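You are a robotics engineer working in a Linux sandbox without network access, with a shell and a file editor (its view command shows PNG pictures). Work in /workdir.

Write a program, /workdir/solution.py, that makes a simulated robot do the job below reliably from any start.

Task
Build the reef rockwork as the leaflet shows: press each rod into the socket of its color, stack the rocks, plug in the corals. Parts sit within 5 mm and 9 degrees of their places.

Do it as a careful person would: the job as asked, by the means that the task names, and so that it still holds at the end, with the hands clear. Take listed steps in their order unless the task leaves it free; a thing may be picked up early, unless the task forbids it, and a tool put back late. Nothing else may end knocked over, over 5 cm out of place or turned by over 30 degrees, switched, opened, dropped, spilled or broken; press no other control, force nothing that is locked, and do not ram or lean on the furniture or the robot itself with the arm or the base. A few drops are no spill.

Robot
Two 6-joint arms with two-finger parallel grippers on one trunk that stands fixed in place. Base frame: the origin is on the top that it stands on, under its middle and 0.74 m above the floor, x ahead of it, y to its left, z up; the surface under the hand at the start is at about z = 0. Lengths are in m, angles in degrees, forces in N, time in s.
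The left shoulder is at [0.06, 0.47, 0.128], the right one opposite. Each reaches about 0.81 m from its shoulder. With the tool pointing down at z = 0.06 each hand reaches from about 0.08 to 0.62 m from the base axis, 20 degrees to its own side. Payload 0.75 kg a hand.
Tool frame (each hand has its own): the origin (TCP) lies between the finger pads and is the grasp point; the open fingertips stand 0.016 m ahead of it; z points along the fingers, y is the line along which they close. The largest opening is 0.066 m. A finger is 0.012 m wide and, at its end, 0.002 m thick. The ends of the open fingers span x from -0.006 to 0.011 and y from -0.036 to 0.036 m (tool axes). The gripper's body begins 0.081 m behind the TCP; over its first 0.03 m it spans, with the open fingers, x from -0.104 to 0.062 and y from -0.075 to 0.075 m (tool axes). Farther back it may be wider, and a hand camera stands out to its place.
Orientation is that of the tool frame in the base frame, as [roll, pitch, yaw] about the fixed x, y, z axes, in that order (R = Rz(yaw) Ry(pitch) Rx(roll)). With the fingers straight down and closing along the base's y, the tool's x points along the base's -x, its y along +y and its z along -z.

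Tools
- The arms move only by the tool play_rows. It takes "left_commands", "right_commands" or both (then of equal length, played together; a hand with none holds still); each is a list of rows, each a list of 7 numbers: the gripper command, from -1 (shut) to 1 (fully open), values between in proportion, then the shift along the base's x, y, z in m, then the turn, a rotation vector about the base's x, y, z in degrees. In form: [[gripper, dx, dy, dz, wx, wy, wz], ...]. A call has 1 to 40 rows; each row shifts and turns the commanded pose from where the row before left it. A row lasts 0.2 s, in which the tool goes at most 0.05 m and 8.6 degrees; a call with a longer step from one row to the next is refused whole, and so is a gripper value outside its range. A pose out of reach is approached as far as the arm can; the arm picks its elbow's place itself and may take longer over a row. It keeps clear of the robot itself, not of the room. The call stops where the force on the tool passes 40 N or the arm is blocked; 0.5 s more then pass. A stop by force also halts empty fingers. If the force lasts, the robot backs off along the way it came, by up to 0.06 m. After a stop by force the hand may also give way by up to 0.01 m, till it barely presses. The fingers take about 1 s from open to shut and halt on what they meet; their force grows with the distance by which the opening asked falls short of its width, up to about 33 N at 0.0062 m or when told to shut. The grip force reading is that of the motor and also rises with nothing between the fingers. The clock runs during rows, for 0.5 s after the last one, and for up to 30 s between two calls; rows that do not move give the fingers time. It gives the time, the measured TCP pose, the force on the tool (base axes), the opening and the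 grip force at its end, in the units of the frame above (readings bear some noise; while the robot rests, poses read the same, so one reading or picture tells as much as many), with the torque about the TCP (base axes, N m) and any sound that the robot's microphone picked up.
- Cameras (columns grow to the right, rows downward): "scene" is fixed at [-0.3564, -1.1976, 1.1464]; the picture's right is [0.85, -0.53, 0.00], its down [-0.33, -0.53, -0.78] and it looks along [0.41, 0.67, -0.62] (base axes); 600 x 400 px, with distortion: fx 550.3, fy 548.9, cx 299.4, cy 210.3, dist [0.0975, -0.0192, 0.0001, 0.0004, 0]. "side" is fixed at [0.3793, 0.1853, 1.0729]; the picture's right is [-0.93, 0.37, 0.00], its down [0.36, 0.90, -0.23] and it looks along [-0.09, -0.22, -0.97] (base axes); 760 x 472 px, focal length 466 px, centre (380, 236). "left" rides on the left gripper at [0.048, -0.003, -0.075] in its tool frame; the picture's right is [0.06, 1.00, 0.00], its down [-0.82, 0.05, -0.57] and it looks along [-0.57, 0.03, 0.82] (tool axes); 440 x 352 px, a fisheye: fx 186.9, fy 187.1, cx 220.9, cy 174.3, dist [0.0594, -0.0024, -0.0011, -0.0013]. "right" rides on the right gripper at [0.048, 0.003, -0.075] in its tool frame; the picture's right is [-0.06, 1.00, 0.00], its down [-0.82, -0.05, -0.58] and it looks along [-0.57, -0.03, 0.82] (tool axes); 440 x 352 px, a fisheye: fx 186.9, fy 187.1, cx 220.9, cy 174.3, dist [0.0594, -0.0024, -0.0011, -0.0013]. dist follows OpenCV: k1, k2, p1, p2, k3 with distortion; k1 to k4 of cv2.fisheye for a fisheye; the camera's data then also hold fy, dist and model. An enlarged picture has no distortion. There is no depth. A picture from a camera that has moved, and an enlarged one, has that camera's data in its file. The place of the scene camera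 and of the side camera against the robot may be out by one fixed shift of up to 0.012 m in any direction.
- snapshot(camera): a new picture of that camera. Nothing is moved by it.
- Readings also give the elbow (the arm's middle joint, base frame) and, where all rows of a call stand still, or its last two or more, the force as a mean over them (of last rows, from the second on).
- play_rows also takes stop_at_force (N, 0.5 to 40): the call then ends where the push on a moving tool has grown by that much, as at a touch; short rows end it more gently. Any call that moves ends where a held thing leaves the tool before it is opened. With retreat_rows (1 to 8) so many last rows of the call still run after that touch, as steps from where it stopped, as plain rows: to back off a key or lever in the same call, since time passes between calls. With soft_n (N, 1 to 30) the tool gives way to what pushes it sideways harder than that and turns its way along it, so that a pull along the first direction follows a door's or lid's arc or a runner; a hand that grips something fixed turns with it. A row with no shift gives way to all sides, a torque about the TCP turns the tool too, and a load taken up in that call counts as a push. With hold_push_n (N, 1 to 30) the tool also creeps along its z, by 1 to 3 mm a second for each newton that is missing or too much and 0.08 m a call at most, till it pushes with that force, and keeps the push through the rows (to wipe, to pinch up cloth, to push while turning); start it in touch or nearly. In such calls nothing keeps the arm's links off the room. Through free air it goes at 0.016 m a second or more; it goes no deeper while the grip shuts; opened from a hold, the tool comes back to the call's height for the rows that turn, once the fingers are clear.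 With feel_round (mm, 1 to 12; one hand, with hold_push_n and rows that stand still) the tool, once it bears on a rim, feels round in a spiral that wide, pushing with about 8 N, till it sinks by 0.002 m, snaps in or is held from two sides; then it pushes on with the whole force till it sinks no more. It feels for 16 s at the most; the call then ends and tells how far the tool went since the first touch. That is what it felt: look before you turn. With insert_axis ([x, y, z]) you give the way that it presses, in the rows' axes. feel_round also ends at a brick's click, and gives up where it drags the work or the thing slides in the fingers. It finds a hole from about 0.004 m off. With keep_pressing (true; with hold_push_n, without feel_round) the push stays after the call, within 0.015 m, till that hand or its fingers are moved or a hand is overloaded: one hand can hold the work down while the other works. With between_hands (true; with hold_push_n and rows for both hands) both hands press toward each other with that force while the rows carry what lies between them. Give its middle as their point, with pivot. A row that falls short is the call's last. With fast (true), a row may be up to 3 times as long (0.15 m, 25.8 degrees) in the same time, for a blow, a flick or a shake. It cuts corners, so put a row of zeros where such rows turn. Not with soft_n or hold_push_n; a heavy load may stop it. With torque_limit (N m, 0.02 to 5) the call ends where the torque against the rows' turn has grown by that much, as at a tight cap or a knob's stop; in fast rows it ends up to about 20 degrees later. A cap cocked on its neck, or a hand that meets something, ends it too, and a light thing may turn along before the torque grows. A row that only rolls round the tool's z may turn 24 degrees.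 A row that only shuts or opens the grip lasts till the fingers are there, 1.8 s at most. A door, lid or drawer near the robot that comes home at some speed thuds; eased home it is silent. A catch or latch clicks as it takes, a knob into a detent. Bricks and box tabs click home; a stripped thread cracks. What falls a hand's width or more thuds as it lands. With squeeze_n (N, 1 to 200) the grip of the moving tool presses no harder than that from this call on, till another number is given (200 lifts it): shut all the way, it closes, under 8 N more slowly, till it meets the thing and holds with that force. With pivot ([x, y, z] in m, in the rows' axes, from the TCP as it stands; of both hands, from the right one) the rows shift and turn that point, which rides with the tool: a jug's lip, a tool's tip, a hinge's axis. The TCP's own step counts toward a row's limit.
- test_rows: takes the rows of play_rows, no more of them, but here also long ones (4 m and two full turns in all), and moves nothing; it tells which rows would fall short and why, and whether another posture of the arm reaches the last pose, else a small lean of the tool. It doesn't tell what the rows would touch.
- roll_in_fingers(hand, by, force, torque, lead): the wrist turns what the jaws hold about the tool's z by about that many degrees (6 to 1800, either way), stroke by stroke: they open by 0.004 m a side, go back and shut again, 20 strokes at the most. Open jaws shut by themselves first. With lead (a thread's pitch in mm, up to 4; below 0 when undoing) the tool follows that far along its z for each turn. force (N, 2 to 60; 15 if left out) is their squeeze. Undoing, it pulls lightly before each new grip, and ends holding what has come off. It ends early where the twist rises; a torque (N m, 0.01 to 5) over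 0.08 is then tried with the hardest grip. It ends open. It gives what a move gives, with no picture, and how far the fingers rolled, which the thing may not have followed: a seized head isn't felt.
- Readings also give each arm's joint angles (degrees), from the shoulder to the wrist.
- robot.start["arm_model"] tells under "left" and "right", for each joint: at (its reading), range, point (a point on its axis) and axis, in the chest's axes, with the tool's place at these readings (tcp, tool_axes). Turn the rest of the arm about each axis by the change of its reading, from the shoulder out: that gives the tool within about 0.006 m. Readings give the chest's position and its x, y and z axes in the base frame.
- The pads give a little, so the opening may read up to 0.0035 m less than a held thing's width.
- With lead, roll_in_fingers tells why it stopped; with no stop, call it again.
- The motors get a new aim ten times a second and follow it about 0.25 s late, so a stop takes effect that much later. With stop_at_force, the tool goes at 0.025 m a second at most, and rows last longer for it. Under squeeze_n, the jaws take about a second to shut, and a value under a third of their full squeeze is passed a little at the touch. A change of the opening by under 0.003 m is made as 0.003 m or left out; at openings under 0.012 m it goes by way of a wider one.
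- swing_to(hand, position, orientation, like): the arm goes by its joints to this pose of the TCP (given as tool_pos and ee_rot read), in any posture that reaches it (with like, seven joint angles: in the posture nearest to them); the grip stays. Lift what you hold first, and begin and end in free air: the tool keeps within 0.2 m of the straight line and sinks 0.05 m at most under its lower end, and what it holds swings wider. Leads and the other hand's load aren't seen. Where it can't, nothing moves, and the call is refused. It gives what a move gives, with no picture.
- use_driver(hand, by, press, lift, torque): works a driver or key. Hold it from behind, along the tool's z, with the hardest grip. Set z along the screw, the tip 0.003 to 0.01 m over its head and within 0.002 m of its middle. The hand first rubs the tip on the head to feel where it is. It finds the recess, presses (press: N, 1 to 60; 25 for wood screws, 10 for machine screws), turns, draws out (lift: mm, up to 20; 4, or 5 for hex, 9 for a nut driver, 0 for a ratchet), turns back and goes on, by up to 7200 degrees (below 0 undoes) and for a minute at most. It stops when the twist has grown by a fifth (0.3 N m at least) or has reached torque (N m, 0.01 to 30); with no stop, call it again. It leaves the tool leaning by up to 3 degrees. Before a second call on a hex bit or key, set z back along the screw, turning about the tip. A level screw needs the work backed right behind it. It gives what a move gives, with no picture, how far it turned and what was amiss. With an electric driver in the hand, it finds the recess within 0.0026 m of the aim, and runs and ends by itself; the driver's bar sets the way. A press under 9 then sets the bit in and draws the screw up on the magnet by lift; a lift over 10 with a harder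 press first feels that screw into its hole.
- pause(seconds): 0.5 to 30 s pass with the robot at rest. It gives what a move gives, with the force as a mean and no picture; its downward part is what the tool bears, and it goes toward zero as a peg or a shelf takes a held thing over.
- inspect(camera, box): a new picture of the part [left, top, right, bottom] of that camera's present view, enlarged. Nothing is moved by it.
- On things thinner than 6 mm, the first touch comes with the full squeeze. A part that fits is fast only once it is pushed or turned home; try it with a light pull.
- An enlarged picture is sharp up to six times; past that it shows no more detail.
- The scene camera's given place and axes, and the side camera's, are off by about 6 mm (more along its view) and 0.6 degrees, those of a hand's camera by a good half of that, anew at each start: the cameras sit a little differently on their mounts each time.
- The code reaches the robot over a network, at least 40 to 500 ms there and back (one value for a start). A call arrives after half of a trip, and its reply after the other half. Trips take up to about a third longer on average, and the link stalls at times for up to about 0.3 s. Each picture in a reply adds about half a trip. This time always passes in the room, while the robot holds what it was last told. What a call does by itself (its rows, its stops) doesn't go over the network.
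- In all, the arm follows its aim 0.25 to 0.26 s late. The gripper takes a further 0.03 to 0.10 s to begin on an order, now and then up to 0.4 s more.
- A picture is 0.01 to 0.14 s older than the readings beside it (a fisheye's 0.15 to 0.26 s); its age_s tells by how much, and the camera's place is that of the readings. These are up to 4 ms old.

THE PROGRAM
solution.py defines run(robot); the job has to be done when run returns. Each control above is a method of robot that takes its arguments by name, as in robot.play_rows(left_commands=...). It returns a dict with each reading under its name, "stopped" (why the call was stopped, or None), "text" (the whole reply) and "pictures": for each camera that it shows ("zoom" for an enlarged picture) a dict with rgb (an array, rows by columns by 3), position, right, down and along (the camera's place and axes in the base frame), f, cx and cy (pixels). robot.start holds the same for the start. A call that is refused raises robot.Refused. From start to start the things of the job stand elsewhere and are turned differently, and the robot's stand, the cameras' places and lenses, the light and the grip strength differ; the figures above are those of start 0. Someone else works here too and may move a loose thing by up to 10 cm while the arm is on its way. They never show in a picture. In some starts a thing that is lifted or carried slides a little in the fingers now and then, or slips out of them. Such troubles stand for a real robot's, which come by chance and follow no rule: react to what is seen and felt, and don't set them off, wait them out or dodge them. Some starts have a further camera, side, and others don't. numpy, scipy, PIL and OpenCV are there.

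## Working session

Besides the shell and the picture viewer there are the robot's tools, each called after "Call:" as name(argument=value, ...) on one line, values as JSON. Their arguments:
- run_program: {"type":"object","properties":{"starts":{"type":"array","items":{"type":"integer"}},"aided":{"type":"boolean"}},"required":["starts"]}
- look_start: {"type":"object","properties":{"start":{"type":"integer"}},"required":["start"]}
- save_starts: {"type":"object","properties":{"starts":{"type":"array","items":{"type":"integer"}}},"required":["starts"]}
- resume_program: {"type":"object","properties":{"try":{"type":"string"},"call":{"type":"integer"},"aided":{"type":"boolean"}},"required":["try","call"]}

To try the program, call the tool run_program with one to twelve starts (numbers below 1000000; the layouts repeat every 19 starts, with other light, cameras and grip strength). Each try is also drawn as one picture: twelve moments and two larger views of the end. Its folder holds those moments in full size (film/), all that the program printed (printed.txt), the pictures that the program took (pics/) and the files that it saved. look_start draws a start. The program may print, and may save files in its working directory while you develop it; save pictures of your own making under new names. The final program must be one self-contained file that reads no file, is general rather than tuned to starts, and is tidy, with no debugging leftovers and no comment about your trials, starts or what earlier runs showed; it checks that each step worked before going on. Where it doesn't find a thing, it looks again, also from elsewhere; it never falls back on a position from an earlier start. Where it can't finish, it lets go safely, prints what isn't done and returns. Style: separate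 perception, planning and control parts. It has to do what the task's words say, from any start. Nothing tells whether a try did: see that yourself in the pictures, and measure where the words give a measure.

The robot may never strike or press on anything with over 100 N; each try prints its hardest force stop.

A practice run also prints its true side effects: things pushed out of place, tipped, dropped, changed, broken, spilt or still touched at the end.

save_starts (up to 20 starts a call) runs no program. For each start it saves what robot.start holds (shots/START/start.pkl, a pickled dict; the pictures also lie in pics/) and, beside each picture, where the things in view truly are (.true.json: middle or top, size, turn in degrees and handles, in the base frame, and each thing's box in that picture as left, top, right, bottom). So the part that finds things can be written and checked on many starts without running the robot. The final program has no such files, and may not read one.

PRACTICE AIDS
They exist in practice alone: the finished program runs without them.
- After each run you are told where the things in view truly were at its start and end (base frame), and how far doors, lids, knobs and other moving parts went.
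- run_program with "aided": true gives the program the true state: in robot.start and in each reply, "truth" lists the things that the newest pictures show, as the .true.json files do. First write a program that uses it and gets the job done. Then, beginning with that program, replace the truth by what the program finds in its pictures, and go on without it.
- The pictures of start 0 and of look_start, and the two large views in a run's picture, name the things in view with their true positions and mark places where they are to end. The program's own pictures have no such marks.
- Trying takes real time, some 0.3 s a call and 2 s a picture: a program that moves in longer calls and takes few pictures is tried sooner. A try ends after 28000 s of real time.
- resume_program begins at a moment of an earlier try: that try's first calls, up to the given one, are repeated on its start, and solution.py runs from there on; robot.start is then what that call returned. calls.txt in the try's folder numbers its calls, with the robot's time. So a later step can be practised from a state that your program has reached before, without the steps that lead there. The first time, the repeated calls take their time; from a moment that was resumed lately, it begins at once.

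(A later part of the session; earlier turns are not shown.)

Call:
run_program(starts=[1014,1015,1016,1017], aided=true)

```text
start 1014: the program ran to its end; ended at 102 s after 54 calls; force stops 0; side effects: none; picture: runs/036_start1014/film.png
truly, at the start (base frame, m): rock base plate middle [0.29, 0.071, 0.009], turned 111.0 degrees; white rock middle [0.252, -0.401, 0.021], turned 180.0 degrees; beige rock middle [0.011, -0.266, 0.021], turned 71.0 degrees; purple rock middle [0.158, -0.213, 0.025], turned -149.0 degrees; pink rock middle [0.535, 0.326, 0.016], turned -125.0 degrees; grey rock middle [0.043, 0.195, 0.018], turned 135.0 degrees; long arch rock middle [0.346, 0.346, 0.015], turned -107.0 degrees; teal staghorn coral middle [0.351, -0.135, 0.028], turned -93.0 degrees; orange polyp coral middle [0.434, 0.137, 0.019], turned -59.0 degrees; green brain coral middle [0.401, -0.299, 0.022], turned -176.0 degrees; orange rod middle [0.22, 0.349, 0.06], turned -81.0 degrees; yellow rod middle [0.228, 0.295, 0.044], turned -81.0 degrees; green rod middle [0.211, 0.403, 0.051], turned -81.0 degrees; frag holder middle [0.33, -0.24, 0.014], turned -90.0 degrees; rod holder middle [0.22, 0.349, 0.014], turned -81.0 degrees; leaflet middle [0.592, 0.033, 0.133], turned -92.0 degrees
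truly, at the end (base frame, m): rock base plate middle [0.29, 0.071, 0.009], turned 111.0 degrees; white rock middle [0.252, -0.401, 0.021], turned 180.0 degrees; beige rock middle [0.011, -0.266, 0.021], turned 71.0 degrees; purple rock middle [0.158, -0.213, 0.025], turned -149.0 degrees; pink rock middle [0.535, 0.326, 0.016], turned -125.0 degrees; grey rock middle [0.043, 0.195, 0.018], turned 135.0 degrees; long arch rock middle [0.346, 0.346, 0.015], turned -107.0 degrees; teal staghorn coral middle [0.351, -0.135, 0.028], turned -93.0 degrees; orange polyp coral middle [0.434, 0.137, 0.019], turned -59.0 degrees; green brain coral middle [0.401, -0.299, 0.022], turned -176.0 degrees; orange rod middle [0.22, 0.349, 0.06], turned -81.0 degrees; yellow rod middle [0.228, 0.295, 0.044], turned -81.0 degrees; green rod middle [0.211, 0.403, 0.051], turned -81.0 degrees; rod holder middle [0.22, 0.349, 0.014], turned -81.0 degrees; frag holder middle [0.33, -0.24, 0.014], turned -90.0 degrees
51 Stopped: the right arm was stopped: out of reach
54 Not done: orange rod, yellow rod, green rod, white rock, beige rock, purple rock, long arch rock, pink rock, grey rock, teal staghorn coral, orange polyp coral, green brain coral.
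calls 54 real 81 cpu 3

start 1015: the program ran to its end; ended at 1884 s after 1072 calls; force stops 0; side effects: none; picture: runs/036_start1015/film.png
truly, at the start (base frame, m): rock base plate middle [0.248, 0.071, 0.009], turned -91.0 degrees; white rock middle [0.384, -0.082, 0.021], turned 150.0 degrees; beige rock middle [0.189, -0.208, 0.021], turned -5.0 degrees; purple rock middle [0.365, -0.374, 0.025], turned -167.0 degrees; pink rock middle [0.386, 0.055, 0.016], turned -125.0 degrees; grey rock middle [0.404, 0.459, 0.018], turned 79.0 degrees; long arch rock middle [0.318, 0.406, 0.015], turned -82.0 degrees; teal staghorn coral middle [0.233, -0.121, 0.028], turned -88.0 degrees; orange polyp coral middle [0.184, -0.379, 0.019], turned 2.0 degrees; green brain coral middle [0.108, -0.249, 0.022], turned -178.0 degrees; orange rod middle [0.222, 0.408, 0.06], turned -82.0 degrees; yellow rod middle [0.23, 0.353, 0.044], turned -82.0 degrees; green rod middle [0.214, 0.462, 0.051], turned -82.0 degrees; frag holder middle [0.33, -0.24, 0.014], turned -90.0 degrees; leaflet middle [0.605, 0.078, 0.133], turned -77.0 degrees; rod holder middle [0.222, 0.408, 0.014], turned -82.0 degrees
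truly, at the end (base frame, m): rock base plate middle [0.248, 0.071, 0.009], turned -91.0 degrees; white rock middle [0.248, 0.165, 0.039], turned -89.0 degrees; beige rock middle [0.245, 0.055, 0.039], turned -90.0 degrees; purple rock middle [0.246, -0.034, 0.043], turned -90.0 degrees; pink rock middle [0.25, 0.165, 0.106], turned -90.0 degrees; grey rock middle [0.247, -0.034, 0.086], turned -92.0 degrees; long arch rock middle [0.249, 0.11, 0.075], turned -91.0 degrees; teal staghorn coral middle [0.249, 0.166, 0.135], turned 135.0 degrees; orange polyp coral middle [0.248, 0.055, 0.095], turned -94.0 degrees; green brain coral middle [0.246, -0.034, 0.111], turned 130.0 degrees; orange rod middle [0.249, 0.166, 0.056], turned -118.0 degrees; yellow rod middle [0.247, 0.056, 0.04], turned 89.0 degrees; green rod middle [0.245, -0.034, 0.047], turned -151.0 degrees; rod holder middle [0.222, 0.406, 0.014], turned -81.0 degrees; frag holder middle [0.33, -0.236, 0.014], turned -91.0 degrees
131 yellow rod: dropped on purpose
357 purple rock: dropped on purpose
494 long arch rock: dropped on purpose
583 pink rock: dropped on purpose
645 pink rock: it slipped out of the fingers
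824 teal staghorn coral: dropped on purpose
1004 green brain coral: dropped on purpose
1072 The rockwork is built.
calls 1072 real 1946 cpu 209

start 1016: the program ran to its end; ended at 1952 s after 1088 calls; force stops 0; side effects: none; picture: runs/036_start1016/film.png
truly, at the start (base frame, m): rock base plate middle [0.255, -0.033, 0.009], turned -170.0 degrees; white rock middle [0.094, -0.291, 0.021], turned 139.0 degrees; beige rock middle [0.228, -0.305, 0.021], turned 56.0 degrees; purple rock middle [0.307, -0.192, 0.025], turned 89.0 degrees; pink rock middle [0.452, 0.156, 0.016], turned 87.0 degrees; grey rock middle [0.206, 0.122, 0.018], turned -153.0 degrees; long arch rock middle [0.316, 0.258, 0.015], turned 67.0 degrees; teal staghorn coral middle [0.394, -0.321, 0.028], turned 108.0 degrees; orange polyp coral middle [0.371, -0.457, 0.019], turned -40.0 degrees; green brain coral middle [0.267, -0.418, 0.022], turned 132.0 degrees; orange rod middle [0.156, 0.284, 0.06], turned -85.0 degrees; yellow rod middle [0.161, 0.229, 0.044], turned -85.0 degrees; green rod middle [0.151, 0.339, 0.051], turned -85.0 degrees; rod holder middle [0.156, 0.284, 0.014], turned -85.0 degrees; frag holder middle [0.33, -0.34, 0.014], turned -90.0 degrees; leaflet middle [0.608, -0.015, 0.133], turned -89.0 degrees
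truly, at the end (base frame, m): rock base plate middle [0.255, -0.033, 0.009], turned -170.0 degrees; white rock middle [0.348, -0.016, 0.039], turned -170.0 degrees; beige rock middle [0.24, -0.034, 0.039], turned -170.0 degrees; purple rock middle [0.153, -0.051, 0.043], turned -170.0 degrees; pink rock middle [0.349, -0.017, 0.106], turned -170.0 degrees; grey rock middle [0.153, -0.052, 0.086], turned -170.0 degrees; long arch rock middle [0.294, -0.027, 0.075], turned -170.0 degrees; teal staghorn coral middle [0.35, -0.016, 0.135], turned 143.0 degrees; orange polyp coral middle [0.24, -0.037, 0.096], turned 50.0 degrees; green brain coral middle [0.152, -0.051, 0.111], turned -151.0 degrees; orange rod middle [0.349, -0.017, 0.056], turned -96.0 degrees; yellow rod middle [0.241, -0.036, 0.04], turned -80.0 degrees; green rod middle [0.152, -0.052, 0.047], turned -123.0 degrees; frag holder middle [0.33, -0.34, 0.014], turned -90.0 degrees; rod holder middle [0.158, 0.288, 0.014], turned -85.0 degrees
95 orange rod: dropped on purpose
328 beige rock: dropped on purpose
470 purple rock: dropped on purpose
650 pink rock: dropped on purpose
771 grey rock: dropped on purpose
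862 teal staghorn coral: dropped on purpose
958 orange polyp coral: dropped on purpose
1088 The rockwork is built.
calls 1088 real 1995 cpu 231

start 1017: the program ran to its end; ended at 2926 s after 1506 calls; force stops 0; side effects: none; picture: runs/036_start1017/film.png
truly, at the start (base frame, m): rock base plate middle [0.244, 0.05, 0.009], turned -89.0 degrees; white rock middle [0.4, -0.047, 0.021], turned 76.0 degrees; beige rock middle [0.432, -0.229, 0.021], turned -180.0 degrees; purple rock middle [0.075, -0.229, 0.025], turned -126.0 degrees; pink rock middle [0.464, 0.437, 0.016], turned 18.0 degrees; grey rock middle [0.356, 0.451, 0.018], turned -21.0 degrees; long arch rock middle [0.351, 0.304, 0.015], turned -28.0 degrees; teal staghorn coral middle [0.295, -0.388, 0.028], turned -110.0 degrees; orange polyp coral middle [0.233, -0.373, 0.019], turned 28.0 degrees; green brain coral middle [0.117, -0.006, 0.022], turned 113.0 degrees; orange rod middle [0.113, 0.265, 0.06], turned -98.0 degrees; yellow rod middle [0.105, 0.21, 0.044], turned -98.0 degrees; green rod middle [0.121, 0.319, 0.051], turned -98.0 degrees; leaflet middle [0.569, 0.166, 0.133], turned -95.0 degrees; frag holder middle [0.33, -0.24, 0.014], turned -90.0 degrees; rod holder middle [0.113, 0.265, 0.014], turned -98.0 degrees
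truly, at the end (base frame, m): rock base plate middle [0.244, 0.049, 0.009], turned -89.0 degrees; white rock middle [0.241, 0.142, 0.039], turned -89.0 degrees; beige rock middle [0.242, 0.033, 0.039], turned -87.0 degrees; purple rock middle [0.246, -0.056, 0.043], turned -86.0 degrees; pink rock middle [0.243, 0.144, 0.106], turned -88.0 degrees; grey rock middle [0.248, -0.056, 0.086], turned -87.0 degrees; long arch rock middle [0.243, 0.09, 0.075], turned -89.0 degrees; teal staghorn coral middle [0.242, 0.144, 0.135], turned 91.0 degrees; orange polyp coral middle [0.245, 0.035, 0.094], turned 42.0 degrees; green brain coral middle [0.153, -0.014, 0.013], turned -16.0 degrees; orange rod middle [0.241, 0.144, 0.056], turned -77.0 degrees; yellow rod middle [0.244, 0.034, 0.04], turned -92.0 degrees; green rod middle [0.246, -0.056, 0.047], turned 31.0 degrees; frag holder middle [0.33, -0.246, 0.014], turned -88.0 degrees; rod holder middle [0.113, 0.266, 0.014], turned -99.0 degrees
189 green rod: dropped on purpose
280 white rock: dropped on purpose
427 beige rock: dropped on purpose
563 purple rock: dropped on purpose
620 long arch rock: dropped on purpose
745 grey rock: dropped on purpose
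808 grey rock: the left arm was stopped: stopped in row 13 (left hand): the held thing left the tool; the commanded pose is now the measured one
842 grey rock: it is not where it was
875 grey rock: it is not where it was
914 grey rock: it is not where it was
947 grey rock: it is not where it was
979 grey rock: it is not where it was
1040 grey rock: the right arm was stopped: stopped in row 9 (right hand): the held thing left the tool; the commanded pose is now the measured one
1167 teal staghorn coral: dropped on purpose
1266 orange polyp coral: dropped on purpose
1394 green brain coral: dropped on purpose
1429 green brain coral: no arm can take it
1436 green brain coral: no arm can take it
1443 green brain coral: no arm can take it
1450 green brain coral: no arm can take it
1457 green brain coral: no arm can take it
1464 green brain coral: no arm can take it
1471 green brain coral: no arm can take it
1478 green brain coral: no arm can take it
1485 green brain coral: no arm can take it
1492 green brain coral: no arm can take it
1499 green brain coral: no arm can take it
1502 Stopped: the green brain coral could not be put in
1506 Not done: green brain coral.
calls 1506 real 3077 cpu 475
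```

```bash
cd /workdir; cut -c1-330 runs/036_start1014/trace.txt | grep -v END; grep -hE "CHAOS|PRINT|!!|locate.*a0\.[0-6]|moved" runs/036_start101[56]/trace.txt | grep -v "heard: snap\|on purpose" | cut -c1-150
```

```text
  51   92 !! None ['right hand out of reach, approached as far as the arm can: row 28 (row 28: the arm is stretched; short by 0.019 m and 5.0 degrees)']
  51   92 PRINT Stopped: the right arm was stopped: out of reach
  54  102 PRINT Not done: orange rod, yellow rod, green rod, white rock, beige rock, purple rock, long arch rock, pink rock, grey rock, teal staghorn coral, orange polyp coral, green brain coral.
 115  239 locate holder a0.62 s0.59 n143  0s [45, 46]
 127  269 CHAOS drop yellow rod from [188.7 -23.8 120.9]
 128  270 !! None ['heard: thud']
 131  273 CHAOS lands [0.208, -0.07, 0.023] 16.0 90
 244  458 ** moved white rock [0.384, -0.082, 0.021] 150.0 0 -> [0.426, -0.107, 0.021] 149.0 0
 245  458 ** moved white rock [0.426, -0.107, 0.021] 149.0 0 -> [0.454, -0.124, 0.021] 147.0 0
 353  633 CHAOS drop purple rock from [ 371.8 -353.6   76.7]
 357  639 CHAOS lands [0.312, -0.338, 0.03] -76.0 93
 490  878 CHAOS drop long arch rock from [305.2 137.8 130.3]
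 494  883 CHAOS lands [0.386, 0.148, 0.015] -110.0 180
 579 1034 CHAOS drop pink rock from [227.3  94.7 119.2]
 583 1039 CHAOS lands [0.034, 0.29, 0.016] 150.0 180
 642 1150 !! stopped in row 2 (right hand): the held thing left the tool; the commanded pose is now the measured one ['heard: thud', 'stopped in row 2
 645 1154 PRINT pink rock: it slipped out of the fingers
 820 1480 CHAOS drop teal staghorn coral from [300.3 158.9 141.5]
 821 1482 !! None ['heard: thud']
 824 1485 CHAOS lands [0.359, 0.153, 0.012] 47.0 93
1000 1767 CHAOS drop green brain coral from [241.3 -37.2 132.2]
1004 1771 CHAOS lands [0.247, -0.031, 0.12] 142.0 13
1072 1884 PRINT The rockwork is built.
  73  137 locate leaflet a0.65 s0.61 n890 err [10.4 -2.6 -3.4] tilt 1/0 yaw 179 1s 
  91  202 CHAOS drop orange rod from [347.6 -28.2  62.3]
  95  207 CHAOS lands [0.343, -0.029, 0.068] -93.0 0
 324  596 CHAOS drop beige rock from [ 243.8 -192.2  102.6]
 325  597 !! None ['heard: thud']
 328  601 CHAOS lands [0.261, -0.211, 0.033] 56.0 81
 466  858 CHAOS drop purple rock from [153.3 -64.7 106.7]
 470  863 CHAOS lands [0.243, -0.167, 0.025] -28.0 90
 646 1188 CHAOS drop pink rock from [370.3 -28.  127.6]
 650 1194 CHAOS lands [0.49, -0.216, 0.022] -176.0 84
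 767 1422 CHAOS drop grey rock from [190.  101.6  83.8]
 768 1424 !! None ['heard: thud']
 771 1428 CHAOS lands [0.096, 0.196, 0.018] -133.0 0
 858 1579 CHAOS drop teal staghorn coral from [ 418.8 -267.8   86.2]
 862 1584 CHAOS lands [0.448, -0.202, 0.012] 175.0 93
 954 1739 CHAOS drop orange polyp coral from [ 381.3 -155.6  145.4]
 955 1740 !! None ['heard: thud']
 958 1744 CHAOS lands [0.451, -0.183, 0.013] 114.0 97
1088 1952 PRINT The rockwork is built.
```

```bash
cd /workdir && grep -E "CHAOS lands" runs/036_start1017/trace.txt | cut -c1-100; awk '$1>=745 && $1<=1075' runs/036_start1017/trace.txt | cut -c1-170 | grep -v "^ *[0-9]* *[0-9]*  down"
```

```text
 189  375 CHAOS lands [0.122, 0.233, 0.015] 52.0 90
 280  538 CHAOS lands [0.38, -0.02, 0.027] 171.0 75
 427  821 CHAOS lands [0.341, -0.029, 0.026] -106.0 91
 563 1081 CHAOS lands [0.246, -0.056, 0.043] -86.0 0
 620 1185 CHAOS lands [0.376, 0.154, 0.015] -63.0 180
 745 1401 CHAOS lands [0.255, -0.155, 0.025] 72.0 90
1167 2298 CHAOS lands [0.434, -0.237, 0.012] -140.0 93
1266 2464 CHAOS lands [0.233, -0.134, 0.013] -118.0 97
1394 2688 CHAOS lands [0.153, -0.014, 0.013] -16.0 103
 745 1401 CHAOS lands [0.255, -0.155, 0.025] 72.0 90
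 745 1401 PRINT grey rock: dropped on purpose
 749 1408 == grey rock real 1394
 774 1445 locate grey rock a0.70 s1.00 n440 err [-0.2 -4.4  2. ] tilt 89/90 yaw 3 8s 
 774 1445  built grey rock a0.08 s0.55 n874 d [-0.2  3.6  0.6] err [-9.6 96.  61.6] tilt 0/90 yaw -167 [213, 214, 215, 216, 217, 218, 219, 220, 221, 222, 223, 224]
 774 1445  carry right pitch 15 roll 89 STOP [320. -80.] 6s
 779 1467  track grey rock a0.77 s0.94 n207 d [ 1.3 -1.6 -2.2] err [ 1.6 -4.5 -1. ] tilt 92/90 yaw -5 [225, 226]
 779 1467  track plate a0.71 s0.71 n691 d [ 2.5 -0.2  0. ] err [ 3.6 -6.7  0. ] tilt 0/0 yaw -0 [225, 226]
 779 1467  track holder a0.94 s0.41 n98 d [ 0.8 -7.  -1.2]  [225, 226]
 779 1467  carry right pitch -165 roll 88 STOP [320. -80.] 6s
 781 1476  close a0.93 s1.00 n110 d [-0.1 -0.4  0.4] err [ 1.4 -5.4 -0.4] tilt 91/90 yaw -3 227
 783 1480  settle [-0.5 -0.7  0.4]
 788 1487  held a0.89 s0.58 n64 gap 35.6 d [-0.5  0.4 -0.8] [-0.2  0.2 -0.1] err [ 1.5 -6.2  0.7] tilt 91/90 yaw -2 228
 790 1492  held a0.89 s0.59 n65 gap 35.6 d [-0.4  0.3 -0.7] [-0.3  0.7 -0.2] err [ 3.  -7.9  0.1] tilt 4/4 yaw -1 229
 793 1499  close a0.97 s0.78 n108 d [-0.9  2.   0.1] err [ 1.6 -5.5  0.3] tilt 4/4 yaw -0 230
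 797 1507  settle [ 1.2  0.1 -0.1]
 805 1519  held a0.80 s0.54 n59 gap 46.1 d [ 0.6 -0.1 -0.2] [-0.  -0.   0.2] err [ 2.2 -4.7  0.4] tilt 4/4 yaw -0 231
 808 1532 !! stopped in row 13 (left hand): the held thing left the tool; the commanded pose is now the measured one ['heard: thud', 'stopped in row 13 (left hand): the h
 808 1532 PRINT grey rock: the left arm was stopped: stopped in row 13 (left hand): the held thing left the tool; the commanded pose is now the measured one
 812 1540 == grey rock real 1515
 835 1573 locate grey rock a0.38 s0.36 n177 err [ -127.6 -1322.9    11.7] tilt 92/112 yaw 78 10s 
 835 1573  built grey rock a0.13 s0.36 n518 d [-3.2  0.1 -4.8] err [ -19.6 -785.5   64.2] tilt 0/112 yaw -13 [232, 233, 234, 235, 236, 237, 238, 239, 240, 241, 242]
 836 1573  accepts False
 837 1573  accepts False
 838 1573  accepts True
 838 1573  carry right pitch -135 roll -88 STOP [320.  80.] 21s
 842 1616  track grey rock a0.13 s1.00 n220 d [-3.7 -1.8 -7.5] err [ -135.8 -1325.2     5. ] tilt 90/112 yaw 93 [243, 244]
 842 1616 locate grey rock a0.42 s0.44 n110 err [  -37.1 -1313.8     6.3] tilt 57/112 yaw -120 3s [243, 244]
 842 1616 PRINT grey rock: it is not where it was
 845 1625 == grey rock real 1604
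 871 1665 locate grey rock a0.34 s0.73 n361 err [  438.  -1371.5    -3.9] tilt 0/112 yaw 48 9s 
 871 1665  built grey rock a0.19 s0.37 n580 d [ 4.3 -2.9 -8.2] err [ -12.  -788.7   60.8] tilt 1/112 yaw -16 [245, 246, 247, 248, 249, 250, 251, 252, 253, 254, 255, 256]
 871 1665  carry right pitch 30 roll 0  0s
 875 1683  track grey rock a0.17 s0.94 n260 d [  7.2  -3.5 -10. ] err [  445.2 -1375.1    -9. ] tilt 0/112 yaw 48 [257, 258]
 875 1683 locate grey rock a0.35 s0.81 n179 err [  382.6 -1352.3    14.9] tilt 108/112 yaw 78 4s [257, 258]
 875 1683 PRINT grey rock: it is not where it was
 878 1693 == grey rock real 1662
 904 1732 locate grey rock a0.76 s0.20 n101 err [-313.4 -190.5    2.5] tilt 171/112 yaw 45 4s 
 904 1732  built grey rock a0.09 s0.37 n569 d [-1.9  3.7  3.3] err [ -18.2 -781.8   72.3] tilt 0/112 yaw -11 [259, 260, 261, 262, 263, 264, 265, 266, 267, 268, 269, 270]
 905 1732  accepts False
 906 1732  accepts False
 907 1732  accepts False
 908 1732  accepts False
 908 1732  carry None 4s
 914 1754  track grey rock a0.09 s0.70 n192 d [ 0.4  6.5 -0.6] err [-311.8 -179.3    2. ] tilt 170/112 yaw 34 [271, 272]
 914 1754 locate grey rock a0.42 s0.39 n96 err [-317.2 -264.3   24.5] tilt 98/112 yaw 167 4s [271, 272]
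 914 1754 PRINT grey rock: it is not where it was
 917 1764 == grey rock real 1722
 942 1800 locate grey rock a0.30 s0.41 n193 err [-368.9 -570.1    6.1] tilt 86/112 yaw 87 9s 
 942 1800  built grey rock a0.13 s0.39 n605 d [ 4.2 -1.2  2.2] err [ -12.1 -786.9   71.2] tilt 1/112 yaw -17 [273, 274, 275, 276, 277, 278, 279, 280, 281, 282, 283, 284]
 942 1800  carry left pitch -15 roll -86 STOP [260. -80.] 10s
 947 1837  track grey rock a0.02 s0.96 n211 d [-7.6 -3.8  2.1] err [-378.1 -574.1    7.8] tilt 87/112 yaw 92 [285, 286]
 947 1837 locate grey rock a0.16 s0.59 n164 err [-379.6 -467.1    1.7] tilt 174/112 yaw -28 3s [285, 286]
 947 1837 PRINT grey rock: it is not where it was
 950 1846 == grey rock real 1799
 975 1886 locate grey rock a0.45 s0.67 n314 err [  449.6 -1331.     14.2] tilt 15/112 yaw -87 8s 
 975 1886  built grey rock a0.08 s0.49 n763 d [1.5 0.9 0.1] err [ -14.7 -784.5   69.1] tilt 0/112 yaw -11 [287, 288, 289, 290, 291, 292, 293, 294, 295, 296, 297, 298]
 975 1886  carry right pitch 40 roll -6  0s
 979 1902  track grey rock a0.12 s1.00 n248 d [-0.4  6.2 -2.2] err [  449.3 -1328.3    11.7] tilt 19/112 yaw -117 [299, 300]
 979 1902 locate grey rock a0.35 s0.70 n155 err [  421.9 -1351.9    17.5] tilt 83/112 yaw -11 3s [299, 300]
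 979 1902 PRINT grey rock: it is not where it was
 982 1911 == grey rock real 1859
1006 1947 locate grey rock a0.47 s0.54 n236 err [  8.2 -13.8   8. ] tilt 27/112 yaw 49 9s 
1006 1947  built grey rock a0.07 s0.60 n865 d [ 2.3  0.2 -0.3] err [ -14.  -785.3   68.7] tilt 0/112 yaw -12 [301, 302, 303, 304, 305, 306, 307, 308, 309, 310, 311]
1006 1947  carry left pitch 10 roll 0  0s
1011 1967  track grey rock a0.13 s1.00 n276 d [-2.8  1.4 -0.7] err [  9.6 -11.4   7.3] tilt 26/112 yaw 48 [312, 313]
1011 1967 locate grey rock a0.61 s1.00 n220 err [ 9.8 -7.6 -0.5] tilt 110/112 yaw 2 4s [312, 313]
1011 1967  carry left pitch 150 roll -70 STOP [260. -80.] 8s
1013 1985  close a0.72 s1.00 n110 d [-0.5  0.6 -0.3] err [ 9.8 -7.4 -0.4] tilt 109/112 yaw 3 314
1014 1987  settle [ 0.3  0.9 -1.3]
1021 1996  held a0.81 s0.52 n57 gap 35.8 d [-3.1 -0.9 -4.8] [0.1 1.3 0.7] err [ 8.4 -8.   1.9] tilt 107/92 yaw -24 315
1024 2008  SLID
1024 2008  held a0.91 s0.53 n58 gap 35.4 d [-7.1 -1.9 -3.8] [-0.2 22.2  1.2] err [ 1.5 -4.1  0.2] tilt 8/18 yaw 0 316
1026 2014  close a0.86 s0.50 n69 d [-0.8 -4.4 -1.6] err [ 1.4 -8.  -2.3] tilt 8/17 yaw 2 317
1030 2021  settle [-0.2 -0.6 -0.4]
1037 2032  SLID
1037 2032  held a0.77 s0.61 n84 gap 44.8 d [ 6.7 -0.7 -3.6] [ 4.9 19.  -0.8] err [-0.2 -6.4  1.5] tilt 17/17 yaw -0 318
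1040 2046 !! stopped in row 9 (right hand): the held thing left the tool; the commanded pose is now the measured one ['heard: thud', 'stopped in row 9 (right hand): the h
1040 2046 PRINT grey rock: the right arm was stopped: stopped in row 9 (right hand): the held thing left the tool; the commanded pose is now the measured one
1041 2048 ** moved orange polyp coral [0.233, -0.365, 0.019] 25.0 16 -> [0.163, -0.348, 0.013] -149.0 97
1043 2052 == grey rock real 2020
1069 2090 locate grey rock a0.73 s0.81 n357 err [-0.9 -7.5 -1. ] tilt 82/87 yaw 9 8s 
1069 2090  built grey rock a0.11 s0.32 n510 d [ 3.7 -4.1  0.3] err [ 24.5 365.2  62.3] tilt 1/87 yaw -139 [319, 320, 321, 322, 323, 324, 325, 326, 327, 328, 329, 330]
1069 2090  carry right pitch 30 roll 82 STOP [200.  80.] 7s
1074 2119  track grey rock a0.75 s1.00 n220 d [0.6 4.3 1.9] err [-1.9 -5.6 -1.3] tilt 89/87 yaw -2 [331, 332]
1074 2119  track teal staghorn coral a0.00 s0.00 n0 d [0. 0. 0.] err [-1.5 -6.6 -0.5] tilt 0/0 [331, 332]
1074 2119  track orange polyp coral a0.00 s0.74 n122 d [0. 0. 0.] err [ 68.4 -30.8   6. ] tilt 0/97 [331, 332]
1074 2119 locate orange polyp coral a0.76 s0.78 n165 err [-2.2 -5.2  0.8] tilt 63/97 1s [331, 332]
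1074 2119  carry right pitch -30 roll -89 STOP [320.  80.] 6s
```

```bash
cd /workdir && ls && ls dev dev/src && wc -l dev/src/*.py
```

```text
dev
pics
runs
shots
solution.py
start0
dev:
__pycache__
base.py
build.py
c19.png
c334.png
cal19.pkl
cal271.pkl
cal334.pkl
data
edit.py
errfit.py
exp_crude.py
exp_shapes.py
fallback_031.py
fit_007_start10.pkl
fit_007_start12.pkl
harness.py
keepout.py
kin.py
kin2.py
lay.py
lay.txt
learn.py
m.png
m19.png
m2.png
m334.png
mont.py
platefit.py
plot.py
ringdata.py
run_chaos.py
run_watch.py
shapes.pkl
sol.py
src
src_topple
sx.py
t.py
t2.py
t3.py
t4.py
t5.py
t6.py
tplan.py
watch.py
zc.py

dev/src:
00_head.py
10_kit.py
20_geometry.py
22_block.py
25_camera.py
28_parts.py
30_view.py
35_contour.py
40_plate.py
45_search.py
47_track.py
50_space.py
55_looks.py
60_grasps.py
70_arm.py
75_crew.py
80_job.py
    13 dev/src/00_head.py
    71 dev/src/10_kit.py
   164 dev/src/20_geometry.py
    39 dev/src/22_block.py
   141 dev/src/25_camera.py
   374 dev/src/28_parts.py
    92 dev/src/30_view.py
   150 dev/src/35_contour.py
    90 dev/src/40_plate.py
   132 dev/src/45_search.py
   113 dev/src/47_track.py
   127 dev/src/50_space.py
    78 dev/src/55_looks.py
   296 dev/src/60_grasps.py
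   211 dev/src/70_arm.py
   147 dev/src/75_crew.py
   329 dev/src/80_job.py
  2567 total
```

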